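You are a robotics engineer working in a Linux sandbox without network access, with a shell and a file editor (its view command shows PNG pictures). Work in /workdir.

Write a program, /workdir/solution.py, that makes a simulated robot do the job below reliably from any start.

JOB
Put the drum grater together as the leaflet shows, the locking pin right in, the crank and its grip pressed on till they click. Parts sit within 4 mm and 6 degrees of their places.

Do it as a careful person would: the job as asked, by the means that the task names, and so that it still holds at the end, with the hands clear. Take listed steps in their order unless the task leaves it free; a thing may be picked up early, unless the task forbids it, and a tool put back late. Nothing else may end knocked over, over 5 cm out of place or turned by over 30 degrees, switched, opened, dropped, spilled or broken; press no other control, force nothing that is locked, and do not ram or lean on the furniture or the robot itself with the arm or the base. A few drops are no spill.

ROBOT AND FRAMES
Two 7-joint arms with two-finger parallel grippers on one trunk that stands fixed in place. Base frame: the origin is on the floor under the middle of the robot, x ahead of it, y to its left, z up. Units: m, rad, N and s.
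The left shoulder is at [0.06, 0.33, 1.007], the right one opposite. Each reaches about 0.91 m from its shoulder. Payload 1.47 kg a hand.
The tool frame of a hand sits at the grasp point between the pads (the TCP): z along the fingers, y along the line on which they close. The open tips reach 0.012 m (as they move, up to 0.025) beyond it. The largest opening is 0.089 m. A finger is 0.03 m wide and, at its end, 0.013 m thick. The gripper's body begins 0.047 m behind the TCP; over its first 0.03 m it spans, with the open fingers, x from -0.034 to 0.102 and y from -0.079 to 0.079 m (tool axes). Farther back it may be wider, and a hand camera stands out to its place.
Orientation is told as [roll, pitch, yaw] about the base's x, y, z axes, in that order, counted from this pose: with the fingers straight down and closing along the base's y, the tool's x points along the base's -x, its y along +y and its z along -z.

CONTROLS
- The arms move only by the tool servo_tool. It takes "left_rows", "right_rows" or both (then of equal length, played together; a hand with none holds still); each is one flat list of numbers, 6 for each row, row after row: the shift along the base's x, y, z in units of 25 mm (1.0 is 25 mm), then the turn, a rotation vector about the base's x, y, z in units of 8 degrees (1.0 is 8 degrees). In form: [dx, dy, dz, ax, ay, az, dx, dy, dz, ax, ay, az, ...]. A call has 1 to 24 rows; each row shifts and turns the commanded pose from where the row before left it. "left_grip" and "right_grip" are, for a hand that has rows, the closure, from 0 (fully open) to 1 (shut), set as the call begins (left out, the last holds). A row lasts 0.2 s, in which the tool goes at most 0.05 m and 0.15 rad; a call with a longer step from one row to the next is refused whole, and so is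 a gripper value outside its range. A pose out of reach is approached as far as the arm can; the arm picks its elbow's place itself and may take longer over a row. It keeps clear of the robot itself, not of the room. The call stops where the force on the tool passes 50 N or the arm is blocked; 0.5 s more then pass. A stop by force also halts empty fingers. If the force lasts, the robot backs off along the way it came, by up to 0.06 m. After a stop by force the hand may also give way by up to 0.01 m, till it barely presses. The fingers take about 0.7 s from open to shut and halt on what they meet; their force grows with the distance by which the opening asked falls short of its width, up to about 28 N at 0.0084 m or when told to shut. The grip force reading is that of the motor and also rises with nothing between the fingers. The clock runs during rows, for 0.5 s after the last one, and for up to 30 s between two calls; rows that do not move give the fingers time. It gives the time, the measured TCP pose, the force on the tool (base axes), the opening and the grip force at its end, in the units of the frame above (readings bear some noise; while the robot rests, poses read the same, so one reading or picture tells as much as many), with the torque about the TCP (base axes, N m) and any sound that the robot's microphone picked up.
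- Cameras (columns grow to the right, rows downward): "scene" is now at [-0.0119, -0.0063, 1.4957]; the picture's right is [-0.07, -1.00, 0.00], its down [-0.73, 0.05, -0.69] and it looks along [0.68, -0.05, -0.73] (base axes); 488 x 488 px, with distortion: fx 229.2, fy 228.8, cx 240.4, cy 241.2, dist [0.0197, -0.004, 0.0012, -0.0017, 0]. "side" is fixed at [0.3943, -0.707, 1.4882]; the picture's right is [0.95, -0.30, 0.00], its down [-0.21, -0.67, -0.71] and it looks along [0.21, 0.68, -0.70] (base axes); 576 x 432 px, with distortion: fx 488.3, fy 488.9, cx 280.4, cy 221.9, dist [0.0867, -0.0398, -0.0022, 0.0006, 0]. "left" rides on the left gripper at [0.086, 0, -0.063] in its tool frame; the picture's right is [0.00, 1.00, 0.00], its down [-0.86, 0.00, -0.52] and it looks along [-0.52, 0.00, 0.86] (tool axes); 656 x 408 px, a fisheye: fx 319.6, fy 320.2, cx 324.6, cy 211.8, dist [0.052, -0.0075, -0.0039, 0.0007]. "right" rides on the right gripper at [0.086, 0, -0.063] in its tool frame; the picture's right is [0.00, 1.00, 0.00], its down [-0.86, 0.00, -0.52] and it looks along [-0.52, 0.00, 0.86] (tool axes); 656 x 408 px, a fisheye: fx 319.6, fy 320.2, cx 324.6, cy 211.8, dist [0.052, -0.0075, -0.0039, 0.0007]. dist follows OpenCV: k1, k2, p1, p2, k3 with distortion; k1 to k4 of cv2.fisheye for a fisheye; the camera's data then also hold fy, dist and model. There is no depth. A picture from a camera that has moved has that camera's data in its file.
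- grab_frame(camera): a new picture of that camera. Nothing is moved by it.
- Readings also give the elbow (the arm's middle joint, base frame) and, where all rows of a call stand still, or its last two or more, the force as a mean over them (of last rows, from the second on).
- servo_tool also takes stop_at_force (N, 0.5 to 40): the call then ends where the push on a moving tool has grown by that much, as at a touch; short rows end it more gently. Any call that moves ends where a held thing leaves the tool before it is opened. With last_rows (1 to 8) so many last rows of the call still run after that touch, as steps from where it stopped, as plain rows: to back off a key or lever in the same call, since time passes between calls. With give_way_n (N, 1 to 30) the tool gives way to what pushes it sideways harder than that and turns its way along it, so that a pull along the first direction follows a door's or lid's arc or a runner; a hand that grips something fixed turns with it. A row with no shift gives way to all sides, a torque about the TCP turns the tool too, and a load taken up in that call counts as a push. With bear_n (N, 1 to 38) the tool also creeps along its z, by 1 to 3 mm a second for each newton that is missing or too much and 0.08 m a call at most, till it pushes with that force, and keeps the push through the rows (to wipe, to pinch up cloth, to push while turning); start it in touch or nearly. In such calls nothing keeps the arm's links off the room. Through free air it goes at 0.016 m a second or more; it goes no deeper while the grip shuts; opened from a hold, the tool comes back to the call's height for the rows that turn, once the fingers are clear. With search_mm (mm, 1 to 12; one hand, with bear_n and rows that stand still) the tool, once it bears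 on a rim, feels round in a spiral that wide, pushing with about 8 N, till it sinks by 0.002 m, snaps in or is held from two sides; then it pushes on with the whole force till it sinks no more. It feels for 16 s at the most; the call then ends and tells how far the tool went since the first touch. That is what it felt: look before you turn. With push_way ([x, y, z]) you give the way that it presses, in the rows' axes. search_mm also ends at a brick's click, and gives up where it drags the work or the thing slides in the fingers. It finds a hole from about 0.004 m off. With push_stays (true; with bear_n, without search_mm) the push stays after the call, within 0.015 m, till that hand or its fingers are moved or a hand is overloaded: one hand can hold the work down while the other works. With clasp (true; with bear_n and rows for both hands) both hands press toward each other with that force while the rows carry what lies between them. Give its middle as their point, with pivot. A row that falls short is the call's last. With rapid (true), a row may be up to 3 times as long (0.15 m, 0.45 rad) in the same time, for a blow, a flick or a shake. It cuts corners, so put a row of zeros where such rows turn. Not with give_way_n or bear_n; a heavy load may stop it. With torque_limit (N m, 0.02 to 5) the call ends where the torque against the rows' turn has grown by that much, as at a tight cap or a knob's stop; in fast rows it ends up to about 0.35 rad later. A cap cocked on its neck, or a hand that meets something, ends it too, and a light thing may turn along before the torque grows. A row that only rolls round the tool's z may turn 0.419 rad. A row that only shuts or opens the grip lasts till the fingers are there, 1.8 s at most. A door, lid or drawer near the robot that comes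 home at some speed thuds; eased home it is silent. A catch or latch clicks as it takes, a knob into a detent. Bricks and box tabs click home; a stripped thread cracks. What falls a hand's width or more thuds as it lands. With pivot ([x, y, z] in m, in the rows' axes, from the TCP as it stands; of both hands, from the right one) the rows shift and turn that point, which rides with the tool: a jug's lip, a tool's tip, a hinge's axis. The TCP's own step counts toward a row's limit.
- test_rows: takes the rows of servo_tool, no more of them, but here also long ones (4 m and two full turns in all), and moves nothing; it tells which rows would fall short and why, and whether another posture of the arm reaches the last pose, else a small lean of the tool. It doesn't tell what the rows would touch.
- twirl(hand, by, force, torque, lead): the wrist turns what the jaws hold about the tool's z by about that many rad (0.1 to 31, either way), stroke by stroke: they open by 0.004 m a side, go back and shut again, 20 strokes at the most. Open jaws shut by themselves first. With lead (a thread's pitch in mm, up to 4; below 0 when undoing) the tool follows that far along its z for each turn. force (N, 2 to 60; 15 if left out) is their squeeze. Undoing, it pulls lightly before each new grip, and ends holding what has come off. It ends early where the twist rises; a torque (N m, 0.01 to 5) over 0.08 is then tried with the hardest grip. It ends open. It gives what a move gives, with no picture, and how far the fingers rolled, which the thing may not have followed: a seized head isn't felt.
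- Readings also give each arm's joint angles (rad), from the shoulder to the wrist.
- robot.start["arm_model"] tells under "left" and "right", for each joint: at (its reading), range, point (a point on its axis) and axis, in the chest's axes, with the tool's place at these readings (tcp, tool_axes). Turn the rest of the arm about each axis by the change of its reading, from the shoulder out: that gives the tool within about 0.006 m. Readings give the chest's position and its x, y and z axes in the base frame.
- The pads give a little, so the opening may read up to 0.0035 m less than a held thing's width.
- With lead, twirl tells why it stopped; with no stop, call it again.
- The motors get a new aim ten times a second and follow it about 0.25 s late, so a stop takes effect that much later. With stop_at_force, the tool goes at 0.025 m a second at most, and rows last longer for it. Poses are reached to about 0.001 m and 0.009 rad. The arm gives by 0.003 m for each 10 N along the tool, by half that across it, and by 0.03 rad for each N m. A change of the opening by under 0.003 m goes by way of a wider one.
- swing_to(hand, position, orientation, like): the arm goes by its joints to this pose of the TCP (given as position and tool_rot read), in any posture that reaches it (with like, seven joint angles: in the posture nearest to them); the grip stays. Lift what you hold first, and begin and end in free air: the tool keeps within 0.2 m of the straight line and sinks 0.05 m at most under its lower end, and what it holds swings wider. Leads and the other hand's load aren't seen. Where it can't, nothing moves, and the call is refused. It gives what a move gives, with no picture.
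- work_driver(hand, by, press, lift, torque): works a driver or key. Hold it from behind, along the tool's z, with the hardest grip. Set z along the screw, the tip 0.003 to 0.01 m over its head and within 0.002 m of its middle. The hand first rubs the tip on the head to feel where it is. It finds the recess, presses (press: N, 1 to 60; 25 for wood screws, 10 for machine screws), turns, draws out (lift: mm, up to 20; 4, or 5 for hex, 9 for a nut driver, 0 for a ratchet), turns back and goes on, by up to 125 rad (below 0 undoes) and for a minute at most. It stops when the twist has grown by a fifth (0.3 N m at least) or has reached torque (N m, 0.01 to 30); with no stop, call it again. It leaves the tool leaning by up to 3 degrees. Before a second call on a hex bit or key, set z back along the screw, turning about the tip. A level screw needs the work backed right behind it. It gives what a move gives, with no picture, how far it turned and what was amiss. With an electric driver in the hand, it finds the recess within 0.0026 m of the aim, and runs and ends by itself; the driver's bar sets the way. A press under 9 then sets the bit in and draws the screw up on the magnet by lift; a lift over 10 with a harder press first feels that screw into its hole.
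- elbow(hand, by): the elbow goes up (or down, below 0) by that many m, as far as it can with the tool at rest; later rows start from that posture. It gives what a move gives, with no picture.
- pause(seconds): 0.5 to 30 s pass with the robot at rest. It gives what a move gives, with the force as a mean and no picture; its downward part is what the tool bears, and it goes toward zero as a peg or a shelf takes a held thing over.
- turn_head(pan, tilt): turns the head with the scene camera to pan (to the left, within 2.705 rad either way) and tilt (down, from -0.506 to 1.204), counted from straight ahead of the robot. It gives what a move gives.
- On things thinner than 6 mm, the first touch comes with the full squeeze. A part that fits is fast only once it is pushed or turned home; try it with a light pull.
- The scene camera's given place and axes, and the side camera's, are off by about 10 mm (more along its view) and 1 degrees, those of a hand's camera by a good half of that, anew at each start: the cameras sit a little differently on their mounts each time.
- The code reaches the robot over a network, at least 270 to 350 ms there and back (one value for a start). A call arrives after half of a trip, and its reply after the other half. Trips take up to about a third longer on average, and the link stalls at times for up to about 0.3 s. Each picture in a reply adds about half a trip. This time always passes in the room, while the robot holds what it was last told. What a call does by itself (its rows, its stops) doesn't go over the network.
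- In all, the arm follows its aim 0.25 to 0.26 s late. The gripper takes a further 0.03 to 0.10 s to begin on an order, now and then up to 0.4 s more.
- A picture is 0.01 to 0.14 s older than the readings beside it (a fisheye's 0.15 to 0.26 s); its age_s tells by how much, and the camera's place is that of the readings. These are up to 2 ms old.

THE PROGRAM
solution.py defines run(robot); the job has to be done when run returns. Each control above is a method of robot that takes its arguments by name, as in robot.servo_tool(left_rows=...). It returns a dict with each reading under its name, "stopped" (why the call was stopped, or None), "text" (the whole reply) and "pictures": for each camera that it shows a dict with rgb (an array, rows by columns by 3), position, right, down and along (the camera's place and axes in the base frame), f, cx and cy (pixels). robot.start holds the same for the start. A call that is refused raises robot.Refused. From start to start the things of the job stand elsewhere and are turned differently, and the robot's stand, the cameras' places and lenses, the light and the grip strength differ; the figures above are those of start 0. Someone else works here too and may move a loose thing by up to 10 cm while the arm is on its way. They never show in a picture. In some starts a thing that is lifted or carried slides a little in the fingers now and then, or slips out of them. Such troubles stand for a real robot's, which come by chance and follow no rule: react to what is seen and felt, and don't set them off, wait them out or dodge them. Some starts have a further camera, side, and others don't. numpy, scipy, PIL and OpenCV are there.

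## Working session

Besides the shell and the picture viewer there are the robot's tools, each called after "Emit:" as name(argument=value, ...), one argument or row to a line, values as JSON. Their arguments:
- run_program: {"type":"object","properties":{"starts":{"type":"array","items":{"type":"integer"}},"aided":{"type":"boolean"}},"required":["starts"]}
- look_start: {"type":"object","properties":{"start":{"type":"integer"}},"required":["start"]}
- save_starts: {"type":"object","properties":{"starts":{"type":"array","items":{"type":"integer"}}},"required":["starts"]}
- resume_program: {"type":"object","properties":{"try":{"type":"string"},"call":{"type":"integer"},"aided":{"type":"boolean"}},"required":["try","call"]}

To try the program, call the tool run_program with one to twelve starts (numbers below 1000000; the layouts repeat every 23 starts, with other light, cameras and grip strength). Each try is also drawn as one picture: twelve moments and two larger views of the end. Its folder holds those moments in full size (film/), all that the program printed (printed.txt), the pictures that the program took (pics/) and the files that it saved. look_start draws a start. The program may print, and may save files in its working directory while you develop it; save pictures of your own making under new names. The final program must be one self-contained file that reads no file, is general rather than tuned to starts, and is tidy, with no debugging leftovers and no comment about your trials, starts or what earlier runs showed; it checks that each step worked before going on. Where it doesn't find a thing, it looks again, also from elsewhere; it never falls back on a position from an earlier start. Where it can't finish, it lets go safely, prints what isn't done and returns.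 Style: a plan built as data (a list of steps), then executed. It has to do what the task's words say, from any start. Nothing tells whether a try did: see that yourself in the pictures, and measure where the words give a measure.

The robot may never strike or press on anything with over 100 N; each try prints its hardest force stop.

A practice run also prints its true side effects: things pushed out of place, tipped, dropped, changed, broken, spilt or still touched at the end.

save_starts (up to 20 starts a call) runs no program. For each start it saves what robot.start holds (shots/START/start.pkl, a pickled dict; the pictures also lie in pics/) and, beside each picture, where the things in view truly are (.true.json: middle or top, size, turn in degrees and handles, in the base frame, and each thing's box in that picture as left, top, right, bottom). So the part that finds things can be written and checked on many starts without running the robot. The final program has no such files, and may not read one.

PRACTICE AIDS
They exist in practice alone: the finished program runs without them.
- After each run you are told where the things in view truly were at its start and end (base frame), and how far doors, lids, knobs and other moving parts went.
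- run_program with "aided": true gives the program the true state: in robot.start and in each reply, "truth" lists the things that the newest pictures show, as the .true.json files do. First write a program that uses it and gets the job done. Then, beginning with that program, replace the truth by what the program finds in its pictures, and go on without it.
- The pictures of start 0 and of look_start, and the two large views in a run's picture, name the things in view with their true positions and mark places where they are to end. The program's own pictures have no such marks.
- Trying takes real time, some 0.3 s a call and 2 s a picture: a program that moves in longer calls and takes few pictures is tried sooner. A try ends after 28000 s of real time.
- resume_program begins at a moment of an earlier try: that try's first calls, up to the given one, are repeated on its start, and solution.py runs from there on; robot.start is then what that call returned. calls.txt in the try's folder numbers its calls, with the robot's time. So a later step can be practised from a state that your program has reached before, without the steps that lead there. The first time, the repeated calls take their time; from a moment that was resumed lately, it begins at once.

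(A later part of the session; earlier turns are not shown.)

```bash
cd /workdir && cat src/h_planner.py
```

```text
# ----------------------------------------------------------------- planner

STANDOFF = 65
LIFT = 0.02
FINGERTIPS = np.array([tool(UP * abs(tilt) * 0.25 * MM, azimuth, tilt) @ frame(-UP * tip_depth(0))
                       for azimuth in SQUARE for tilt in (0, 25, -25)])


@dataclass
class Move:
    """A hand's way of taking a part to a target; entry leads from there back to where it lines up.

    final: the target is the part's seat; tips: the part will tip over from there into a rest;
    shove: the part is not taken up, but pushed there with the shut fingers.
    """
    part: str
    hand: str
    grasp: Grasp
    target: np.ndarray
    entry: np.ndarray
    cost: float = 0
    blockers: set = frozenset()
    sweep: list = ()
    final: bool = False
    tips: bool = False
    shove: bool = False


def backed(poses, millimetres):
    return poses @ at(0, 0, -millimetres)


def hindrance(blockers):
    """The price of moving things out of the way first; it is higher for those that may roll."""
    return sum(15 if PARTS[name].twins is SPINS else 6 for name in blockers)


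def worst_strain(hand, *poses):
    return np.max([strain(hand, each) for each in poses], 0)


def cheapest(costs, count):
    return np.argsort(costs)[:min(count, np.isfinite(costs).sum())]


def prospects(part, poses, goals, hands, final):
    """About what it costs to take a part on from each of these poses to the best of the goals."""
    best = np.full(len(poses), np.inf)
    for hand in hands:
        costs = np.where(part.rough & final, np.inf, part.costs + strain(hand, goals[:, None] @ part.tools).min(0))
        usable = cheapest(costs + tilt_cost(part.tools[:, :3, 2] @ poses[0, 2, :3]), 40)
        picks = poses[:, None] @ part.tools[usable]
        costs = costs[usable] + worst_strain(hand, picks, backed(picks, STANDOFF))
        best = np.minimum(best, costs.min(1, initial=np.inf))
    return best


class Planner:
    """Chooses hands, grasps, spots and routes that are in reach and clear of everything."""

    def __init__(self, scene):
        self.scene = scene
        self.failures = Counter()

    def hits(self, sweep, clouds, close=()):
        """The things that a sweep comes too near; those named close may be passed narrowly."""
        def margin(name):
            return MM * (1.2 if name in close else 15 if name == "leaflet" else 3 if name in TRAYS else 6)
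        return {name for name, cloud in clouds.items() if gap(sweep, cloud, margin(name)) < margin(name)}

    def scrapes(self, hand, pose, width):
        return lowest(arm_sweep(hand, [pose], width))[0] < self.scene.floor(pose[:2, 3]) + MM

    def pick_sweep(self, hand, pose, grasp):
        return (arm_sweep(hand, [backed(pose, back) for back in (STANDOFF, 40, 20, 0)], grasp.opening)
                + arm_sweep(hand, [shifted(pose, UP * LIFT)], grasp.width))

    def choose(self, name, pose, targets, prices, entry, hands=HANDS, fixed=(), accept=None, final=False):
        """The cheapest move of a part from a pose to one of the targets."""
        part, scene = PARTS[name], self.scene
        clouds, assembly = scene.clouds(skip=[name]), ["foot", *scene.seats]
        movable = set(scene.loose()) - {name, *fixed}
        grasps, picks, options = part.grasps, pose @ part.tools, []
        for hand in hands:
            costs = part.costs + worst_strain(hand, picks, backed(picks, STANDOFF), shifted(picks, UP * LIFT))
            costs += [4 * self.failures[hand, id(grasp)] for grasp in grasps]
            costs[part.rough & final] = np.inf
            usable = cheapest(costs + tilt_cost(targets[:, 2, :3] @ part.tools[:, :3, 2].T).min(0), 150)
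            places = targets @ part.tools[usable, None]
            twists = np.abs(wrist(hand, places)[1] - wrist(hand, picks[usable, None])[1])
            total = (costs[usable, None] + prices + 0.003 * twists
                     + worst_strain(hand, places, shifted(places, entry), backed(places, 40)))
            options += [(total[g, t], hand, usable[g], t) for g in range(len(usable)) for t in cheapest(total[g], 60)]

        @cache
        def picking(hand, g):
            sweep = self.pick_sweep(hand, picks[g], grasps[g])
            closing = arm_sweep(hand, [picks[g]], grasps[g].width + (12 if grasps[g].rough else 4) * MM)
            if (self.scrapes(hand, picks[g], grasps[g].width)
                    or gap(sweep[:2] + closing, apply(pose, part.shape.cloud)) < MM):
                return {name}, []
            return self.hits(sweep, clouds, close=assembly), sweep

        best, tried, refused = None, 0, set()
        for cost, hand, g, t in sorted(options):
            if (best and cost >= best.cost) or tried > 400:
                break
            blockers, sweep = picking(hand, g)
            place = targets[t] @ grasps[g].pose
            if t in refused or not blockers <= movable or (best and cost + hindrance(blockers) >= best.cost):
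                continue
            tried += 1
            way_in = [shifted(place, entry * share) for share in (0, 0.2, 0.45, 0.7, 1)]
            way_in += [shifted(way_in[-1], UP * 0.04), backed(place, 20), backed(place, 45)]
            arm = arm_sweep(hand, way_in, grasps[g].width + MM)
            load = part_sweep(part.shape, np.array(way_in[:6]) @ inv(grasps[g].pose))
            blockers = (blockers | self.hits(arm, clouds, close=assembly)
                        | self.hits(load, {other: clouds[other] for other in scene.loose() if other != name}))
            if (not blockers <= movable or (best and cost + hindrance(blockers) >= best.cost)
                    or self.scrapes(hand, place, grasps[g].width)):
                continue
            if accept and not accept(targets[t]):
                refused.add(t)
                tried += 5
                continue
            best = Move(name, hand, grasps[g], targets[t], entry, cost + hindrance(blockers), blockers,
                        sweep + arm + load, final)
        return best

    def to_seat(self, step, pose, twins=None):
        """The move that takes a part from this pose straight to its seat."""
        targets = self.scene.seat(step) @ np.array(twins or PARTS[step.part].twins)
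        return self.choose(step.part, pose, targets, 0, -self.scene.way(step) * step.run * MM, step.hands, final=True)

    def spots(self, name, pose, rest, keep_out, tips):
        """Free poses on the table or a tray for a part, with a price for each; what rolls is best kept on a tray."""
        scene = self.scene
        cloud = apply(rest, SHAPES[name].cloud)
        spread = np.hypot(cloud[:, 0], cloud[:, 1])
        base = spread[cloud[:, 2] < 0.012].max() + 0.03 * tips
        places = np.mgrid[0.42:0.8:0.025, -0.55:0.56:0.025].reshape(2, -1).T
        taken = [points[:, :2] for points in scene.clouds(skip=[name, *TRAYS]).values()]
        room = cKDTree(np.vstack(taken + scene.cradles)).query(places)[0] - spread.max()
        prices = (2 * np.maximum(1 - room / 0.09, 0) ** 2 + 8 * np.maximum(places[:, 0] - 0.62, 0)
                  + 2 * np.linalg.norm(places - pose[:2, 3], axis=1)
                  + 2 * (PARTS[name].twins is SPINS) * (scene.beyond_rim(places) > 0))
        free = (room > 0.02) & (np.abs(scene.beyond_rim(places)) > base + 0.008) & (scene.on_table(places) > base)
        outline = np.vstack([apply(rz(yaw), cloud[::7]) for yaw in range(0, 360, 45)])
        found = []
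        for i in sorted(np.flatnonzero(free), key=prices.__getitem__):
            spot = np.r_[places[i], scene.floor(places[i])]
            if len(found) < 50 and all(length(spot - other) > 0.025 + len(found) * MM for other, _ in found) \
                    and gap(keep_out, outline + spot) > 0.015:
                found.append((spot, prices[i]))
        return [(frame(spot) @ rz(yaw) @ rest, price) for spot, price in found for yaw in range(0, 360, 30)]

    def to_spot(self, name, pose, turned, keep_out=(), tips=False, onward=None, **options):
        """The move that takes a part from this pose and sets it down somewhere free, turned so.

        onward: the goals that it is to go on to from there, the hands for that, and whether that is final.
        """
        spots = self.spots(name, pose, PARTS[name].resting(turned), keep_out, tips)
        if not spots:
            return None
        targets, prices = (np.array(column) for column in zip(*spots))
        if onward:
            prices += prospects(PARTS[name], targets, *onward)
        move = self.choose(name, pose, targets, prices, UP * 0.025, **options)
        return move and replace(move, tips=tips)

    def righting(self, name, pose):
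        """The move that stands a fallen part up, or brings it a stage nearer to that."""
        part = PARTS[name]
        for turns, tips in (([rest for rest, _ in part.rests], False), (part.stages, True)):
            moves = [self.to_spot(name, pose, turned, tips=tips) for turned in turns
                     if 20 < angle(turned[2, :3], pose[2, :3]) < 120]
            if any(moves):
                return min(filter(None, moves), key=lambda move: move.cost)
        return None

    def pushes(self, name):
        """The pushes that give a part more room, as (price, fingertips' start, way)."""
        scene, cloud = self.scene, apply(self.scene.poses[name], SHAPES[name].cloud)
        others, middle = cKDTree(np.vstack([*scene.clouds(skip=[name]).values()])), cloud.mean(0)
        for azimuth, far in itertools.product(range(0, 360, 10), (0.04, 0.08, 0.13)):
            axes = frame(middle) @ rz(azimuth)
            way, local = axes[:3, 0] * far, apply(inv(axes), cloud)
            room = [np.minimum(others.query(cloud + by)[0], 0.03).mean() for by in np.linspace(0 * way, way, 9)]
            inside = scene.on_table([middle[:2], (middle + way)[:2]])
            if min(room) < room[0] - 2 * MM or inside[1] < min(inside[0], 0.05):
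                continue
            asides = np.linspace(local[:, 1].min() - 6 * MM, local[:, 1].max() + 6 * MM, 7)
            for aside, back, share in itertools.product(asides, (0.019, 0.027), (0.2, 0.6)):
                band = local[np.abs(local[:, 1] - aside) < 0.012]
                if len(band):
                    start = [band[:, 0].min() - back, aside, band[:, 2].min() + share * np.ptp(band[:, 2])]
                    price = 400 * (room[0] - room[-1]) + 10 * far + 40 * abs(aside) + 50 * back + share
                    yield price, axes @ frame(start), way

    def shoving(self, *names):
        """The move that pushes one of these parts, which no grasp suits, further into the open."""
        scene, options = self.scene, []
        for name, hand in itertools.product(names, HANDS):
            for price, tips, way in self.pushes(name):
                starts = tips @ FINGERTIPS
                costs = price + worst_strain(hand, backed(starts, STANDOFF), starts, shifted(starts, way))
                options += [(costs[i], name, hand, starts[i], way) for i in cheapest(costs, len(costs))]
        for cost, name, hand, start, way in sorted(options, key=lambda option: option[0])[:8000]:
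            pose, end = scene.poses[name], shifted(start, way)
            sweep = (arm_sweep(hand, [backed(start, STANDOFF)], OPEN)
                     + arm_sweep(hand, [backed(start, back) for back in (40, 20, 0)], 0))
            if self.scrapes(hand, start, 0) or gap(sweep, apply(pose, SHAPES[name].cloud)) < 2 * MM:
                continue
            clouds = scene.clouds(skip=[name])
            if not self.hits(sweep + arm_sweep(hand, [*line(start, end, 0.02), backed(end, 40)], 0), clouds, clouds):
                return Move(name, hand, Grasp(inv(pose) @ start, 0, OPEN), shifted(pose, way), -way, cost, shove=True)
        raise Setback(f"the {names[0]} can be neither taken nor pushed free")

    def unblocking(self, move, keep_out=(), fixed=()):
        """The move itself if nothing is in its way, else one that clears the way for it."""
        if not move.blockers:
            return move
        name, keep_out = min(move.blockers), [*keep_out, *move.sweep]
        pose = self.scene.poses[name]
        tips = all(angle(rest[2, :3], pose[2, :3]) > 10 for rest, _ in PARTS[name].rests)
        aside = self.to_spot(name, pose, pose, keep_out, tips, fixed=[*fixed, move.part])
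        if aside is None and not fixed:
            aside = self.to_spot(name, pose, pose, keep_out, tips)
        if aside is None:
            self.failures[move.hand, id(move.grasp)] += 2
            return self.shoving(name, *{move.part} - {"foot"})
        return self.unblocking(aside, keep_out, [*fixed, move.part])

    def next_move(self, step):
        """The next move towards seating a part: to its seat, or to where it can be taken anew."""
        name, part, pose = step.part, PARTS[step.part], self.scene.poses[step.part]
        move, rests = self.to_seat(step, pose), [rest for rest, _ in part.rests]

        def handy(target):
            onward = self.to_seat(step, target)
            return onward is not None and onward.cost < (5 if move else 9)

        if move is None or move.cost > 5 + 3 * bool(move.blockers):
            staged = self.to_spot(name, pose, max(rests, key=lambda rest: rest[2, :3] @ pose[2, :3]), accept=handy,
                                  onward=(self.scene.seat(step) @ np.array(part.twins), step.hands, True))
            if staged and (move is None or staged.cost < move.cost):
                move = staged
        turns = [turned for turned in (*rests, *part.stages) if angle(turned[2, :3], pose[2, :3]) > 20]
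        if move is None and turns:
            goals = np.array([frame([0.55, y, TABLE]) @ rz(yaw) @ part.resting(turned)
                              for turned in turns for y in (-0.25, 0.25) for yaw in SQUARE])
            move = self.righting(name, pose) or self.to_spot(
                name, pose, pose, onward=(goals, HANDS, False), accept=lambda target: self.righting(name, target))
        return self.unblocking(move) if move else self.shoving(name)

    def awkwardness(self, feet, steps):
        """How hard the assembly is for the arms with the foot at these poses."""
        total = np.zeros(len(feet))
        for step in steps:
            part = PARTS[step.part]
            tools = (step.home @ np.array(part.twins)[:, None] @ part.tools[part.costs == 0]).reshape(-1, 4, 4)
            tools = tools[tools[:, 2, 2] < -0.85]
            lined_up = shifted(tools, np.multiply(step.way, -step.run * MM))
            for hand in step.hands:
                cost = worst_strain(hand, *(feet[:, None] @ way for way in (tools, lined_up, backed(tools, STANDOFF))))
                total += np.minimum(cost.min(1), 12 if len(step.hands) > 1 else 100) / len(step.hands)
        return total

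    def work_spots(self, steps):
        """Poses for the foot between the trays, best first, each with its cost."""
        scene, now = self.scene, self.scene.poses["foot"]
        middle = np.mean([scene.poses[name][1, 3] for name in TRAYS])
        feet = [frame([x, middle + y, TABLE]) @ rz(yaw) for x in np.arange(0.48, 0.72, 0.02)
                for y in np.arange(-0.06, 0.061, 0.02) for yaw in (-110, -100, -90, -80, -70)]
        outline = SHAPES["foot"].lofts[0][0]
        feet = [pose for pose in feet if scene.on_table(apply(pose, outline[::3])[:, :2]).min() > -0.005
                and scene.beyond_rim(apply(pose, outline)[:, :2]).min() > 0.02]
        costs = self.awkwardness(np.array([now] + feet), steps)
        costs[0] += np.inf if abs(heading(now) + 90) > 24 else 0
        costs[1:] += [1.5 + 3 * apart(now, pose)[0] + abs(heading(pose) + 90) / 30 for pose in feet]
        costs += 10 * np.maximum(0.16 - scene.on_table([pose[:2, 3] for pose in [now] + feet]), 0)
        return sorted(zip(costs, [now] + feet), key=lambda spot: spot[0])

    def foot_move(self, steps):
        """The move that slides the foot to a work spot, and its path; None if it stands well."""
        scene, now = self.scene, self.scene.poses["foot"]
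        spots = self.work_spots(steps)
        if spots[0][1] is now:
            return None, []
        clouds, movable = scene.clouds(skip=["foot"]), set(scene.loose())
        outline, best = SHAPES["foot"].lofts[0][0], (None, [])
        for grasps in (KEYS, PARTS["foot"].grasps):
            for cost, goal in spots[:25]:
                if grasps is not KEYS:
                    goal = frame(goal[:3, 3], now[:3, :3])
                for via in (goal, frame(goal[:3, 3], now[:3, :3]), frame(now[:3, 3], goal[:3, :3])):
                    path = np.array([now] + line(now, via, 0.008, 0.08) + line(via, goal, 0.008, 0.08))
                    rims = np.vstack([apply(pose, outline) for pose in path[2:]])[:, :2]
                    if scene.beyond_rim(rims).min() < min(0.008, scene.beyond_rim(apply(now, outline)[:, :2]).min()):
                        continue
                    price = cost + 0.01 * len(path)
                    for hand, grasp in itertools.product(HANDS, grasps):
                        tools = path @ grasp.pose
                        total = price + grasp.cost + 4 * self.failures[hand, id(grasp)] + worst_strain(
                            hand, tools, backed(tools, STANDOFF)).max()
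                        if (total >= (best[0].cost if best[0] else np.inf)
                                or np.abs(np.unwrap(wrist(hand, tools)[1], period=360)).max() > 160
                                or grasps is not KEYS and gap(self.pick_sweep(hand, tools[0], grasp)[:2],
                                                              apply(now, SHAPES["foot"].cloud)) < MM):
                            continue
                        sweep = arm_sweep(hand, tools[::3], grasp.opening) + part_sweep(SHAPES["foot"], path[2::2])
                        blockers = self.hits(sweep, clouds) - set(TRAYS)
                        total += hindrance(blockers) if blockers <= movable else np.inf
                        if total < (best[0].cost if best[0] else np.inf):
                            best = Move("foot", hand, grasp, goal, UP, total, blockers, sweep, True), path
            if best[0]:
                return best
        raise Setback("the foot can't be brought within reach")

    def routes(self, hand, start, twist, goal, opening, load=None):
        """Paths over the things on the table, the one that suits the wrist first; a load is kept low."""
        name, hold = load or (None, None)
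        cloud = np.vstack([np.zeros((0, 3)), *self.scene.clouds(skip=[name]).values()])

        def sweep(poses):
            return arm_sweep(hand, poses, opening) + (part_sweep(SHAPES[name], poses @ hold) if load else [])

        overhung = gap(sweep(np.array(line(start, shifted(start, UP * 0.15), 0.02))), cloud) < 2 * MM
        lead = [start, *line(start, backed(start, 50), 0.01)] if overhung else [start]
        start, ends = lead[-1], (lead[-1][2, 3], goal[2, 3])

        def route(long_way):
            poses = np.array([start, *line(start, goal, 0.03 if load else 0.04, 0.135, long_way)])
            heights = np.full(len(poses), min(ends) if load else max(*ends, TABLE + 0.16))
            order = np.arange(len(poses))
            slope = 2 * length((goal - start)[:2, 3]) / order[-1]
            ramps = slope * np.maximum(np.abs(order - order[:, None]) - 1, 0)
            for _ in range(3):
                poses[:, 2, 3] = heights
                poses = pulled_in(hand, poses)
                rises = rise(sweep(poses), cloud, 0.013 if load else 0.02)
                needed = np.minimum(heights + rises, max(ends) + 0.2) * (rises > 0)
                heights = np.max([heights, ends[0] - slope * order, ends[1] - slope * order[::-1],
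                                  *(needed - ramps).T], 0)
                heights = np.minimum(np.maximum.accumulate(heights), np.maximum.accumulate(heights[::-1])[::-1])
            poses[:, 2, 3] = heights
            poses = [*lead[1:], *line(start, poses[0], 0.025), *poses[1:], *line(poses[-1], goal, 0.02)]
            poses = [lead[0], *pulled_in(hand, poses)]
            return [pose for before, after in zip(poses, poses[1:]) for pose in line(before, after, 0.048, 0.145)]

        short = route(False)
        twists = np.unwrap([twist, *wrist(hand, np.array(short))[1]], period=360)
        if abs(twists[-1]) < 184:
            yield short
        if abs(twists[-1]) > 165:
            yield route(True)
        if abs(twists[-1]) >= 184:
            yield short
```

```bash
cd /workdir && sed -n 1,330p src/i_job.py
```

```text
# --------------------------------------------------------------------- job

@dataclass
class Step:
    """One picture of the leaflet.

    seat: where the part (or the hand that presses) ends, in the frame of the part it goes on;
    way: how it goes in, in the foot's axes;
    run and mouth: mm before the seat where it lines up and where it may first touch;
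    force: the push (N) that it may take; play: how far (mm) from its seat it may show;
    until: it is pushed until it is "felt", until it "clicks", or until it is "near" and sinks the rest by itself;
    brace: a part that the other hand holds meanwhile; finish: what the hand does before it lets go;
    eye: the height (mm) from which it is looked at from the side; checks: the parts that a check looks at.
    """
    part: str
    action: str = "insert"
    on: str = "foot"
    seat: np.ndarray = None
    way: tuple = (0, 0, -1)
    run: float = 0
    mouth: float = 0
    force: float = 7
    play: float = 4
    hands: tuple = HANDS
    until: str = "felt"
    brace: str = None
    finish: str = None
    eye: float = 240
    checks: tuple = ()

    @property
    def home(self):
        """The seat in the foot's frame."""
        return self.seat if self.on == "foot" else STEPS[self.on].home @ self.seat


PLAN = [
    Step("foot", "slide"),
    Step("tub", seat=at(-58, 0, 16), run=40, mouth=6, force=5),
    Step("column", seat=at(24, 0, 16), run=44, mouth=28),
    Step("housing", on="column", seat=at(0, 0, 64), run=48, mouth=32),
    Step("pin", on="housing", seat=at(0, -15, 15.5) @ rz(90), way=(0, 1, 0), run=72, mouth=47),
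    Step("drum", on="housing", seat=at(0, 0, 65.6), way=(1, 0, 0), run=126, mouth=82, force=5, play=8,
         hands=("left",)),
    Step("crank", on="drum", seat=at(71, 0, -31.3), way=(-1, 0, 0), run=37, mouth=21, force=10, play=7,
         hands=("right",), until="clicks", brace="drum"),
    Step("grip", on="crank", seat=at(20.4, 0, -31), way=(-1, 0, 0), run=38, mouth=22, play=8,
         hands=("right",), until="clicks", finish="hang_crank"),
    Step("drum right in", "press", on="housing", seat=tool(np.array([-82.5, 0, 99]) * MM, 180), way=(1, 0, 0),
         run=22, mouth=14, force=5, hands=("left",)),
    Step("pin right in", "press", on="housing", seat=tool(np.array([0, -75.5, 31]) * MM, -90, -12), way=(0, 1, 0),
         run=20, mouth=14, force=5),
    Step("hopper", on="housing", seat=at(0, 0, 107), run=30, mouth=13, force=6, eye=300),
    Step("pusher", on="housing", seat=at(0, 0, 88), run=68, mouth=33, force=5, play=6, until="near", eye=320),
    Step("crank straight down", "plumb", on="housing", seat=at(91, 0, 3.3) @ PARTS["grip"].grasps[0].pose, play=2.5,
         hands=("right",)),
    Step("look at the top", "check", hands=("right",), eye=310, checks=("hopper", "pusher")),
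    Step("look at the sides", "check", checks=("tub", "pin", "drum", "crank", "grip")),
]
STEPS = {step.part: step for step in PLAN}
FITTINGS = [step for step in PLAN if step.action == "insert"]
ATTEMPTS = 6
NUDGES = np.array([(0, 0), (0, 2), (2, 0), (-2, 0), (0, -2), (0, 4), (2, 2), (-2, 2), (2, -2), (-2, -2)]) * MM


def seeing(position, azimuth, tilt):
    """The tool pose that puts the hand's camera at this position."""
    pose = tool((0, 0, 0), azimuth, tilt)
    return shifted(pose, position - (pose @ CAMERA)[:3, 3])


def lookouts(*stations):
    """Poses for both hands, from (x, y, z, azimuth, tilt) of the left camera."""
    return [{hand: seeing(np.array([x, y * SIDE[hand], z]), azimuth * SIDE[hand], tilt) for hand in HANDS}
            for x, y, z, azimuth, tilt in stations]


SURVEYS = [
    lookouts((0.56, 0.15, 1.11, -90, 31), (0.72, 0.15, 1.11, -25, 35), (0.72, 0.42, 1.11, 5, 35),
             (0.50, 0.42, 1.11, 15, 35)),
    lookouts((0.48, 0.16, 1.08, -70, 25), (0.66, 0.18, 1.1, -70, 31), (0.75, 0.3, 1.08, -10, 40),
             (0.66, 0.52, 1.08, 30, 40), (0.53, 0.33, 1.08, 0, 30)),
]
HOME = SURVEYS[0][-1]


def other(hand):
    return HANDS[1 - HANDS.index(hand)]


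class Job:
    """Carries out the steps.

    loads: by hand, the part it holds and that part's pose in the tool frame;
    brought: the parts that were on their way to the assembly; started: those that lie on it but are not home;
    missed: those that the fingers did not find there; passed: the steps done that fit no part.
    """

    def __init__(self, robot):
        self.rig = Rig(robot)
        self.scene = Scene(self.rig.mounts)
        self.planner = Planner(self.scene)
        self.loads = {}
        self.brought = set()
        self.started = set()
        self.missed = set()
        self.passed = set()
        self.setbacks = Counter()
        self.first_views = [self.rig.view(hand, robot.start) for hand in HANDS]

    # moving about

    def route(self, hand, goal, opening, then=()):
        rig = self.rig
        for poses in self.planner.routes(hand, rig.aim[hand], rig.twist(hand), goal, max(opening, rig.opening(hand)),
                                         self.loads.get(hand)):
            if rig.reaches(hand, [*poses, *then]):
                return poses
        return None

    def unwind(self, hand, twist, opening):
        """Resets the arm's posture, at a place where its upper arm stands upright."""
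        rig, aside = self.rig, np.array([0.535, 0.33 * SIDE[hand], 1.02])
        upright = (turn(swing(rig.aim[hand][:3, 2], -UP)) @ rig.aim[hand])[:3, :3]
        retreat = self.route(hand, frame(aside, upright), opening)
        rig.follow({hand: retreat or line(rig.aim[hand], pulled_in(hand, shifted(rig.aim[hand], UP * 0.1)))})
        rig.raise_elbow(hand)
        rig.unwind(hand, tool(aside, SIDE[hand] * np.clip(twist, -140, 140)))

    def checked_route(self, hand, goal, opening, then=()):
        """A route that the arm can follow, if need be after unwinding it."""
        self.rig.raise_elbow(hand)
        poses = None if self.rig.wound(hand) else self.route(hand, goal, opening, then)
        if poses is None:
            self.unwind(hand, wrist(hand, goal)[1], opening)
            poses = self.route(hand, goal, opening, then)
        if poses is None:
            raise Setback(f"the {hand} arm can't get there")
        return poses

    def travel(self, goals, opening=None, then=()):
        """Takes hands to their goals over everything on the table."""
        paths = {hand: self.checked_route(hand, goal, opening or 0, then) for hand, goal in goals.items()}
        stopped = self.rig.follow(paths, opening)
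        for hand, goal in goals.items():
            metres, degrees = apart(self.rig.pose(hand), goal)
            if stopped or metres > 0.02 or degrees > 6:
                raise Setback(f"the {hand} hand did not arrive: {stopped}")

    def go_home(self, *hands):
        away = [hand for hand in hands if apart(self.rig.aim[hand], HOME[hand])[0] > 0.02]
        for hand in away:
            self.travel({hand: HOME[hand]})

    # looking

    def survey(self, stations):
        """Looks the whole table over with both hands, and the assembly from the sides if a part of it is in doubt."""
        scene, views = self.scene, self.first_views
        self.first_views = []
        for goals in stations:
            self.travel(goals, OPEN)
            views += self.rig.look(*HANDS)
        if not scene.marks:
            scene.take_in(views)
            scene.find_parts(scene.atlas(views))
            scene.calibrate(views)
            return
        atlas = scene.atlas(views)
        scene.find_assembly(atlas)
        for step in reversed(FITTINGS):
            uppermost = step.part in scene.seats and all(STEPS[name].on != step.part for name in scene.seats)
            if step.part in self.started or uppermost and not self.inspect(step, views, SEATED):
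                scene.lose(step.part, scene.seat(step))
        self.started.clear()
        merits = scene.find_parts(atlas)
        self.find_fitted(views, merits)
        for step in FITTINGS:
            if self.astray(step) and step.part not in self.started and merits.get(step.part, 0) < SURE:
                self.find_fitted(self.side_views(step, *HANDS), merits)

    def astray(self, step):
        """Whether a part was brought to the assembly, and is not known to be home."""
        return step.part in self.brought - set(self.scene.seats) and step.on in ("foot", *self.scene.seats)

    def find_fitted(self, views, merits):
        """Looks which parts are on the assembly after all; merits: those of their finds elsewhere."""
        for step in filter(self.astray, FITTINGS):
            least = SURE if step.part in self.missed else SEATED if PARTS[step.part].hinge is None else PLAUSIBLE
            self.inspect(step, views, least, merits.get(step.part, 0))

    def side_views(self, step, *hands):
        """Two views of the step's place on the assembly from each hand's own side."""
        views = []
        for hand, way in itertools.product(hands, (-1, 1)):
            self.go_home(other(hand))
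            end = rz(90 + 90 * SIDE[hand]) @ seeing(np.array([191, 45 * way, step.eye]) * MM, 25 * way, -12)
            self.travel({hand: self.scene.poses["foot"] @ at(24, 0, 0) @ end}, OPEN)
            views += self.rig.look(hand)
        return views

    def inspect(self, step, views, least=PLAUSIBLE, rival=0):
        """Tells whether the views show the part home, and notes if it is partly in.

        least: the merit that this takes; rival: the merit of the part's find as a loose one.
        """
        scene, name = self.scene, step.part
        self.started.discard(name)
        scene.seats.pop(name, None)
        pose, off, belief = scene.sight_part(step, nearest_views(views, scene.seat(step)[:3, 3], 4))
        if belief < least or (belief < rival and not scene.lies_at(name, pose)):
            return False
        if off > step.play * MM or (step.until == "clicks" and name not in self.rig.clicked):
            self.started.add(name)
            scene.poses[name] = pose
            return False
        scene.seats[name] = step.home if PARTS[name].hinge is None else inv(scene.poses["foot"]) @ pose
        scene.poses.pop(name, None)
        return True

    # handling parts

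    def hover(self, hand, pose, grasp):
        """Brings the open hand over a part at this pose."""
        goal = pose @ grasp.pose
        self.travel({hand: backed(goal, STANDOFF)}, grasp.opening, [goal])

    def approach(self, move):
        """Brings the hand over the part, and tells whether the part still lies as the move expects."""
        self.go_home(other(move.hand))
        self.hover(move.hand, self.scene.poses[move.part], move.grasp)
        return self.scene.confirm(move.part, *self.rig.look(move.hand))

    def reach_down(self, hand, goal):
        """Brings the open fingers round a part, and tells whether they got there."""
        rig, start = self.rig, pulled_in(hand, backed(goal, STANDOFF - 10))
        rig.follow({hand: line(rig.aim[hand], start, 0.005, 0.04) + line(start, goal, 0.005)}, stop_at_force=7)
        return apart(rig.pose(hand), goal)[0] < 3.5 * MM

    def key_in(self, hand, goal):
        """Sets the shut fingers into the foot's socket, like a square key, and tells whether they got in."""
        rig = self.rig
        if rig.go(hand, backed(goal, 26), 0.005, stop_at_force=10):
            return False
        rig.stay(hand, 5, bear_n=15, search_mm=3)
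        entered = rig.pose(hand)[2, 3] < goal[2, 3] + 4 * MM
        rig.go(hand, backed(rig.aim[hand], 4), 0.002)
        return entered

    def shut(self, hand, name, pose, grasp):
        """Shuts the fingers on the part at this pose, and tells whether they have it and nothing else."""
        rig = self.rig
        for _ in range(2):
            missed = (inv(rig.pose(hand)) @ pose @ grasp.pose)[:3, 3] * [1, 0, 1]
            rig.stay(hand, opening=0)
            self.scene.handled |= {name} - {"foot"}
            if grasp.fits(rig.opening(hand)):
                self.loads[hand], rig.holds[hand] = (name, frame(missed) @ inv(grasp.pose)), grasp.width
                return True
            rig.stay(hand, opening=grasp.opening)
            rig.go(hand, backed(rig.aim[hand], 1.5))
        return False

    def take(self, move):
        """Takes hold of a loose part. If it is not where it was seen, the hand backs off and finds it again."""
        rig, scene, hand, name, grasp = self.rig, self.scene, move.hand, move.part, move.grasp
        goal = scene.poses[name] @ grasp.pose
        arrived = self.reach_down(hand, goal) if grasp.width else self.key_in(hand, goal)
        if (arrived and scene.in_place(name, *rig.look(hand))[1]
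                and (not grasp.width or self.shut(hand, name, scene.poses[name], grasp))):
            return True
        rig.go(hand, pulled_in(hand, backed(goal, STANDOFF)), 0.01)
        rig.go(hand, pulled_in(hand, shifted(rig.aim[hand], UP * 0.06)), opening=OPEN)
        if scene.confirm(name, *rig.look(hand)):
            self.planner.failures[hand, id(grasp)] += 1
        return False

    def take_fitted(self, hand, name, pose, grasp):
        """Takes hold of a part on the assembly, from just over it."""
        goal = pose @ grasp.pose
        if not (self.reach_down(hand, goal) and self.shut(hand, name, pose, grasp)):
            self.rig.go(hand, backed(goal, STANDOFF), 0.008)
            self.planner.failures[hand, id(grasp)] += 1
            self.missed.add(name)
            raise Setback(f"the fingers did not get round the {name}")

    def carry(self, move):
        """Takes the held part to where it lines up; a level entry is come at from further out, which keeps it low."""
        goal, lead = move.target @ inv(self.loads[move.hand][1]), unit(move.entry) * [0.025, 0.025, 0]
        self.travel({move.hand: shifted(goal, move.entry + lead)}, then=[goal])
        if length(lead) > MM:
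            self.rig.go(move.hand, shifted(goal, move.entry), 0.008, stop_at_force=10)

    def line_up(self, move, step=None):
        """Corrects by sight how the held part stands before its spot, or the step's seat; gives the tool's goal."""
        rig, scene, hand, name = self.rig, self.scene, move.hand, move.part
        target, twin = move.target, step and PARTS[name].twin_nearest(scene.seat(step), move.target)
        for _ in range(3):
            view, = rig.look(hand)
            hold, score = scene.fit_held(name, self.loads[hand][1], view)
            if score < PLAUSIBLE:
                raise Setback(f"the {name} can't be made out in the fingers")
            self.loads[hand] = name, hold
            if step:
                target = scene.sight_seat(step, view, [(name, view.tool @ hold)]) @ twin
            goal = target @ inv(hold)
            metres, degrees = apart(rig.aim[hand], shifted(goal, move.entry))
            if metres < 5 * MM and degrees < 4:
                break
            rig.go(hand, shifted(goal, move.entry), 0.005, stop_at_force=10)
        return goal

    def push(self, hand, goal, entry, mouth, beyond, force):
        """Feeds the part in, slowly where it may touch, and tells whether the force stopped it."""
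        rig, left, poses = self.rig, length(entry) / MM, []
        while left > -beyond:
            left = max(-beyond, left - (1.5 if abs(left - mouth) < 6 or left < 7 else 5))
            poses.append(shifted(goal, unit(entry) * left * MM))
        return rig.follow({hand: line(rig.aim[hand], shifted(goal, entry), 0.003, 0.03) + poses}, stop_at_force=force)

    def ease(self):
        """Lets the holding hands give way until they barely press."""
        rig = self.rig
        for _ in range(4):
            strained = [hand for hand in self.loads if length(rig.force(hand)) > 3]
            if strained:
                rig.follow({hand: line(rig.aim[hand], shifted(rig.aim[hand], rig.force(hand) * 0.25 * MM), 0.002)
                            for hand in strained})

    def release(self, hand):
```

```bash
cd /workdir && sed -n 331,620p src/i_job.py
```

```text
        """Opens as far as there is room, and draws back along the fingers."""
        rig, scene = self.rig, self.scene
        self.ease()
        name, _ = self.loads.pop(hand)
        rig.holds.pop(hand, None)
        clouds = scene.clouds(skip=[name]).values()
        for room in (16, 11, 6.5):
            opening = min(OPEN, rig.opening(hand) + room * MM)
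            sweep = arm_sweep(hand, [backed(rig.aim[hand], back) for back in (0, 20, 40)], opening)
            if min(gap(sweep, cloud) for cloud in clouds) > 2 * MM:
                break
        rig.stay(hand, opening=opening)
        clear = backed(rig.aim[hand], 35)
        rig.follow({hand: line(rig.aim[hand], clear, 0.008) + line(clear, pulled_in(hand, backed(clear, 30)), 0.015)})

    def set_down(self, move):
        """Puts the held part on its spot."""
        self.carry(move)
        self.push(move.hand, self.line_up(move), move.entry, 0, 4, 4)
        self.scene.poses[move.part] = self.scene.whereabouts[move.part] = move.target
        self.scene.views[move.part] = []
        self.release(move.hand)

    def shove(self, move):
        """Pushes a loose part along the table with the shut fingers, and looks where everything is then."""
        rig, scene, hand = self.rig, self.scene, move.hand
        rig.stay(hand, opening=0)
        if self.reach_down(hand, scene.poses[move.part] @ move.grasp.pose):
            rig.go(hand, shifted(rig.aim[hand], -move.entry), 0.005, stop_at_force=6)
            rig.go(hand, shifted(rig.aim[hand], unit(move.entry) * 6 * MM), 0.003)
        rig.go(hand, pulled_in(hand, backed(rig.aim[hand], STANDOFF)), 0.01)
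        scene.handled.add(move.part)
        self.survey(SURVEYS[0])

    def fetch(self, next_move):
        """Makes moves until the final one has its part in the hand; all but the foot are lifted."""
        for _ in range(12):
            move = next_move()
            if move is None:
                return None
            if not self.approach(move):
                continue
            if move.shove:
                self.shove(move)
            elif self.take(move):
                if move.part != "foot":
                    self.rig.go(move.hand, shifted(self.rig.aim[move.hand], UP * LIFT), 0.007)
                if move.final:
                    return move
                self.set_down(move)
                if move.tips:
                    self.survey(SURVEYS[0])
        raise Setback("the parts keep being in the way")

    # the steps

    def slide(self, step):
        """Slides the foot to where both arms can work on it, tub side to the left."""
        rig, scene, paths = self.rig, self.scene, []

        def next_move():
            move, paths[:] = self.planner.foot_move(FITTINGS)
            return move and self.planner.unblocking(move)

        for _ in range(4):
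            move = self.fetch(next_move)
            if move is None:
                self.passed.add(step.part)
                return
            hand, grasp = move.hand, move.grasp
            self.loads.clear()
            rig.holds.clear()
            start = rig.aim[hand] @ inv(paths[0] @ grasp.pose)
            rig.follow({hand: [shifted(pose @ grasp.pose, (start @ pose - pose)[:3, 3] * UP) for pose in paths]})
            rig.stay(hand, 3, give_way_n=2)
            foot = rig.pose(hand) @ inv(grasp.pose)
            scene.poses["foot"] = frame([*foot[:2, 3], TABLE]) @ rz(heading(foot))
            rig.stay(hand, opening=grasp.opening)
            rig.go(hand, backed(rig.aim[hand], 35), 0.005)
            rig.go(hand, backed(rig.aim[hand], 55), opening=OPEN)
            scene.refit_foot(*rig.look(hand))
        raise Setback("the foot would not slide to its spot")

    def bring(self, step):
        """Gets the step's part into a hand, before its seat, and gives that move."""
        scene, planner, name = self.scene, self.planner, step.part
        if name in self.started:
            pose = scene.poses[name]
            move = planner.to_seat(step, pose, [PARTS[name].twin_nearest(scene.seat(step), pose)])
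            if move is None or move.blockers:
                raise Setback(f"the {name} is partly in and can't be taken hold of")
            self.go_home(other(move.hand))
            self.hover(move.hand, pose, move.grasp)
            self.take_fitted(move.hand, name, pose, move.grasp)
            return replace(move, entry=unit(move.entry) * (apart(pose, move.target)[0] + 3 * MM))
        if name not in scene.poses:
            raise Setback(f"the {name} was not found")
        move = self.fetch(lambda: planner.next_move(step))
        self.brought.add(name)
        self.carry(move)
        return move

    def insert(self, step):
        """Fetches a part, pushes it home and looks whether it sits."""
        rig, scene = self.rig, self.scene
        self.passed -= {later.part for later in PLAN[list(STEPS).index(step.part):]}
        move = self.bring(step)
        hand = move.hand
        if step.brace:
            self.brace(other(hand), STEPS[step.brace])
        for _ in range(3):
            goal = self.line_up(move, step)
            if self.home_in(step, hand, goal, move.entry):
                break
            rig.go(hand, shifted(goal, move.entry), 0.004)
        else:
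            self.planner.failures[hand, id(move.grasp)] += 1
            raise Setback(f"the {step.part} would not go in")
        scene.seats[step.part] = inv(scene.poses["foot"]) @ scene.lose(step.part, move.target)
        if step.finish:
            getattr(self, step.finish)(hand)
        for holder in (hand, other(hand)):
            if holder in self.loads:
                self.release(holder)
        seen_home = not step.brace and self.inspect(step, rig.look(hand))
        if not (seen_home or self.inspect(step, self.side_views(step, hand))):
            raise Setback(f"the {step.part} does not sit right")

    def home_in(self, step, hand, goal, entry):
        """Pushes the lined-up part in, trying again a little aside if it catches; tells whether it is home."""
        rig, way, clicks = self.rig, -unit(entry), step.until == "clicks"
        across = self.scene.poses["foot"][:3, :3][:, np.equal(step.way, 0)]
        braced = {holder: rig.aim[holder] for holder in self.loads}

        def advance(metres, pace, **options):
            goals = {**braced, hand: shifted(rig.aim[hand], way * metres)}
            return rig.follow({holder: line(rig.aim[holder], goals[holder], pace) for holder in goals}, **options)

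        rig.listen_for(step.part)
        for nudge in NUDGES:
            stopped = self.push(hand, shifted(goal, across @ nudge), entry, step.mouth,
                                -2 if step.until == "near" else 1, min(step.force, 7))
            short = (goal - rig.pose(hand))[:3, 3] @ way
            if step.part in rig.clicked or short < min(6, step.mouth / 2) * MM:
                break
            entry = -way * (short + 5 * MM)
            advance(-5 * MM, 0.003)
        else:
            return False
        for _ in range(0 if step.until == "near" else 7):
            pressed = -rig.force(hand) @ way > step.force * (1 if clicks else 0.6)
            if step.part in rig.clicked or pressed or (stopped and not clicks):
                break
            stopped = advance(2 * MM, 0.001, stop_at_force=step.force)
        return step.part in rig.clicked or not clicks

    def brace(self, hand, step):
        """Takes hold of a fitted part and moves it right home, so that it stays while another is pressed on it."""
        rig, scene, grasp = self.rig, self.scene, PARTS[step.part].grasps[0]
        self.hover(hand, scene.seat(step), grasp)
        pose, _, belief = scene.sight_part(replace(step, mouth=2 * step.play), rig.look(hand))
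        if belief < PLAUSIBLE:
            raise Setback(f"the {step.part} can't be made out")
        short = scene.way(step) * ((scene.seat(step) - pose)[:3, 3] @ scene.way(step))
        self.take_fitted(hand, step.part, shifted(scene.seat(step), -short), grasp)
        rig.go(hand, shifted(rig.aim[hand], short), 0.001, stop_at_force=5)

    def hang_crank(self, hand):
        """Lets the grater spring back from the push, and turns the crank straight down by its grip."""
        rig, scene = self.rig, self.scene
        foot = scene.poses["foot"]
        hub, outward = apply(foot @ STEPS["crank"].home, HUB), foot[:3, 0]
        start = shifted(rig.aim[hand], outward * 5 * MM)
        grip = (start @ self.loads[hand][1])[:3, 3]
        degrees = np.degrees(np.arctan2((hub - grip) @ foot[:3, 1], (hub - grip)[2]))
        poses = line(rig.aim[hand], start, 0.002)
        for share in np.linspace(0, 1, int(abs(degrees) / 3) + 2):
            moved = apply(about(hub, turn(outward * np.radians(degrees * share))), grip)
            poses.append(shifted(about(grip, turn(outward * np.radians(np.clip(degrees, -25, 25) * share))) @ start,
                                 moved - grip))
        rig.follow({hand: poses}, stop_at_force=12)
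        scene.seats.update({name: at(-3, 0, 0) @ STEPS[name].home for name in ("crank", "grip")})

    def press(self, step):
        """Pushes a fitted part the last bit of its way with the shut fingers."""
        rig, scene = self.rig, self.scene
        entry = -scene.way(step) * step.run * MM
        hand = min(step.hands, key=lambda each: strain(each, scene.seat(step)))
        self.go_home(other(hand))
        self.travel({hand: shifted(scene.seat(step), entry + UP * 0.04)}, OPEN)
        goal = scene.sight_seat(step, *rig.look(hand), ())
        rig.stay(hand, opening=0)
        home = self.home_in(step, hand, goal, entry)
        rig.go(hand, shifted(goal, entry), 0.004)
        if not home:
            raise Setback("it would not go further in")
        self.passed.add(step.part)

    def plumb(self, step):
        """Makes the crank hang straight down: the fingers close round its grip, just short of a squeeze."""
        rig, scene, (hand,) = self.rig, self.scene, step.hands
        self.go_home(other(hand))
        self.travel({hand: backed(scene.seat(step), STANDOFF)}, 0.07)
        view, = rig.look(hand)
        trim = 0
        for _ in range(3):
            goal = shifted(scene.sight_seat(step, view, ()), scene.poses["foot"][:3, 1] * trim)
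            if self.reach_down(hand, goal):
                for opening in (0.035, PARTS["grip"].grasps[0].width + MM, 0.07):
                    rig.stay(hand, opening=opening)
                scene.seats.update({name: STEPS[name].home for name in ("crank", "grip")})
            rig.go(hand, backed(goal, STANDOFF), 0.008)
            view, = rig.look(hand)
            pose, _, belief = scene.sight_part(STEPS["grip"], [view])
            aside = (inv(scene.poses["foot"]) @ pose)[1, 3]
            if belief > SEATED and abs(aside) < step.play * MM:
                self.passed.add(step.part)
                return
            trim -= 0.5 * np.clip(aside, -4 * MM, 4 * MM) * (belief > SEATED)
        raise Setback("it does not stay there")

    def check(self, step):
        """Looks whether parts that could have worked loose are still home."""
        views = self.side_views(step, *step.hands)
        for name in step.checks:
            if not self.inspect(STEPS[name], views):
                raise Setback(f"the {name} has worked loose")
        self.passed.add(step.part)

    # setbacks

    def let_go(self):
        """Lets go of parts on the assembly, and feels others back down to where they were taken from."""
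        rig, scene = self.rig, self.scene
        for hand, (name, hold) in list(self.loads.items()):
            if hand not in rig.holds and rig.opening(hand) < 1.5 * MM:
                scene.lose(name, rig.pose(hand) @ hold)
                del self.loads[hand]
            elif name in scene.seats or name in self.started:
                self.release(hand)
        for hand, (name, hold) in list(self.loads.items()):
            move = Move(name, hand, None, scene.poses[name], UP * (0.025 if hand in rig.holds else 0.06))
            self.go_home(other(hand))
            self.carry(move)
            self.push(hand, move.target @ inv(hold), move.entry, 0, 10, 4)
            self.release(hand)

    def review(self, step):
        """Lets go, and finds out where everything is; each time from other places."""
        self.let_go()
        self.survey(SURVEYS[self.setbacks[step.part] % len(SURVEYS)])

    def pending(self):
        return [step for step in PLAN if step.part not in {*self.passed, *self.scene.seats}]

    def work(self):
        """Does the first step that is not done, again and again; after a setback it looks things over first."""
        unsure = True
        while self.pending() and self.setbacks[self.pending()[0].part] < ATTEMPTS:
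            step = self.pending()[0]
            try:
                getattr(self, "review" if unsure else step.action)(step)
                unsure = False
            except FAILURES as setback:
                print(f"Setback with the {step.part}: {setback}")
                self.setbacks[step.part] += 1
                unsure = True


def run(robot):
    job = Job(robot)
    job.work()
    try:
        job.let_go()
        job.go_home(*HANDS)
    except FAILURES as setback:
        print(f"Could not clear the hands: {setback}")
    left = [step.part for step in job.pending()]
    print("Not done: " + ", ".join(left) if left else "The grater is put together.")
```

```bash
cd /workdir && cat dev/ed.py | head -30; cat dev/t84.py; cat dev/t85.py; cat dev/pics2.py; cat dev/t44.py
```

```text
def sub(f,a,b):
    import glob
    f=glob.glob('/workdir/src/'+f+'_*.py')[0] if len(f)==1 else '/workdir/'+f
    s=open(f).read(); assert s.count(a)==1,(f,a,s.count(a)); open(f,'w').write(s.replace(a,b))
def between(f,a,b,new):
    import glob
    f=glob.glob('/workdir/src/'+f+'_*.py')[0] if len(f)==1 else '/workdir/'+f
    s=open(f).read(); assert s.count(a)==1,(f,a,s.count(a)); i=s.index(a); j=s.index(b,i+1) if b else len(s); open(f,'w').write(s[:i]+new+s[j:])
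from pics2 import *
def cores(part,pose,v):
    px=v.pixel(apply(pose,np.array(part.cores)*MM)); rgb=(sample(v.tone,px)/22)**2-20
    return [(tuple(c.round().astype(int).tolist()),list(COLOURS)[k]) for c,k in zip(rgb,sample(v.colours,px,cv2.INTER_NEAREST))]
def assembled(run,foot,upto):
    S,M,N=first_survey(run)
    for st in FITTINGS:
        S.seats[st.part]=st.home; S.poses.pop(st.part,None)
        if st.part==upto: break
    S.poses['foot']=frame([*foot[:2],TABLE])@rz(foot[2]); return S,M
if sys.argv[1]=='0':
    run='042_start126'; S,M=assembled(run,(.5,-.023,-81),'pusher')
    for n in ('344_right','351_right','359_right','437_right','735_right'):
        v=pv(run,n,M,0.07); pose,off,b=S.sight_part(STEPS['grip'],[v]); print(n,round(b,2),(inv(S.poses['foot'])@pose-STEPS['grip'].home)[:3,3]*1e3,S.poses["foot"][:2,3]*1e3)
    for ns in (['403_left','407_left','414_right','418_right'],['641_left','645_left','652_right','656_right'],['701_left','705_left','712_right','716_right'],['739_right','743_right']):
        V=[pv(run,n,M) for n in ns]
        for p in ('pusher','hopper','pin','grip','crank','drum','tub'):
            pose,off,b=S.sight_part(STEPS[p],V); print(ns[0],p,round(b,2),round(off*1e3,1))
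else:
    run='042_start130'; S,M=assembled(run,(.637,.049,-85),'hopper'); part=PARTS['pusher']
    for n in ('375_right','440_right'):
        v=pv(run,n,M,0.023); best=max(((S.fit_held('pusher',inv(g.pose),v),g) for g in part.grasps if g.cost==0 and not g.rough and g.pose[2,2]<-.99 and abs(g.pose[0,0])>.4 and g.pose[0,0]>0),key=lambda r:r[0][1])
        (hold,m),g=best; print(n,round(m,2),cores(part,v.tool@hold,v))
from pics2 import *
run='042_start129'; S,M,N=first_survey(run); S.poses['foot']=frame([.611,-.035,TABLE])@rz(-92); S.seats['tub']=STEPS['tub'].home; S.poses.pop('tub'); S.poses.pop('column')
pickle.dump(dict(poses=S.poses,mounts=M,footprints=S.footprints,cradles=S.cradles),open('s129.pkl','wb'))
V=[pv(run,n,M) for n in N if 117<=int(n[:3])<=150]; side=[pv(run,n,M) for n in N if 164<=int(n[:3])<=187]
for nm,W in (('survey',nearest_views(V,S.seat(STEPS['tub'])[:3,3],4)),('side',side)):
    pose,off,b=S.sight_part(STEPS['tub'],W); print('tub seated?',nm,round(b,2),off*1e3)
T=[]
def tell(n,P,m): print(n,round(m,2),apply(P,SHAPES[n].middle)*1e3,np.round(P[2,:3],2).tolist(),flush=True); T.append(crop(side[1],SHAPES[n],P,400,r=130)); T.append(crop(side[2],SHAPES[n],P,400,r=130))
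near=np.array([.61,.03,.8])
tell('column',*S.search_fallen('column',V,[],near))
S.seats.pop('tub'); tell('tub',*S.search_fallen('tub',V,[],near)); tell('column',*S.search_fallen('column',V,[],near))
F=S.poses['foot']
for n,c,R in (('column',(.613,-.001,.788),[F@ry(a) for a in (60,70,80,-110,-100,-120)]),('tub',(.613,.027,.785),[F@ry(a) for a in (50,60,70,80,90)])):
    st=[shifted(frame(axes=r[:3,:3]),np.array(c)-r[:3,:3]@SHAPES[n].middle) for r in R]
    for W in (V,side):
        g=S.best_fit(n,st,W,LEANING); tell(n,g.pose,merit(PARTS[n],g))
save(grid(T,4))
from vis import *
import json
from PIL import Image
MOUNT=np.eye(4); MOUNT[:3]=[[0,-0.8560,-0.5170,0.0862],[1,0,0,0],[0,-0.5170,0.8560,-0.0636]]
def pv(run,n,M,w=OPEN):
    d=f'/workdir/runs/{run}/pics/{n}'; p=json.load(open(d+'.json')); p['rgb']=np.array(Image.open(d+'.png').convert('RGB'))
    C=frame(p['position'],Rotation.from_matrix(np.array([p['right'],p['down'],p['along']]).T).as_matrix())
    return View(p,n.split('_')[1],C@inv(MOUNT),w,M)
def first_survey(run):
    N=[f.split('/')[-1][:-4] for f in sorted(glob.glob(f'/workdir/runs/{run}/pics/*t.png'))]
    M={h:np.eye(4) for h in HANDS}; S=Scene(M); V=[pv(run,n,M) for n in N[:10]]
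    S.take_in(V); S.find_parts(S.atlas(V)); S.calibrate(V); return S,M,N
from drp import *
import os
k=int(sys.argv[1]); only=list(map(int,sys.argv[2:])); R=list(records())
for i,r in enumerate(R):
    if (i not in only if only else i%2!=k) or r['c'][2]<0.7: continue
    S,V,B=setup(r); n=r['part']; c=r['c']; t0=time.time(); part=PARTS[n]
    for q in R:
        if q['run']==r['run'] and q['first']<r['first'] and q['part'] in S.poses:
            f=f"/workdir/dev/falls/{r['run']}_{q['part']}.pkl"
            if os.path.exists(f): S.poses[q['part']]=pickle.load(open(f,'rb'))
            else: del S.poses[q['part']]
    S.footprints=S.footprints+[apply(S.poses['leaflet'],np.array([[0,-.21,0],[0,.21,0]]))[:,:2]]
    P,m=S.search_fallen(n,V,[],r['held'][:3,3]); P=np.eye(4) if P is None else P; d=length(apply(P,part.shape.middle)-c)

    print(i,r['run'][-2:],n,r['t']['tilt'],f"{m:.2f} d{d*1e3:.0f} up{P[2,:3]}",'%.0fs'%(time.time()-t0),'' if d<0.004 else f'WRONG {P[:3,3]*1e3}',flush=True)
```

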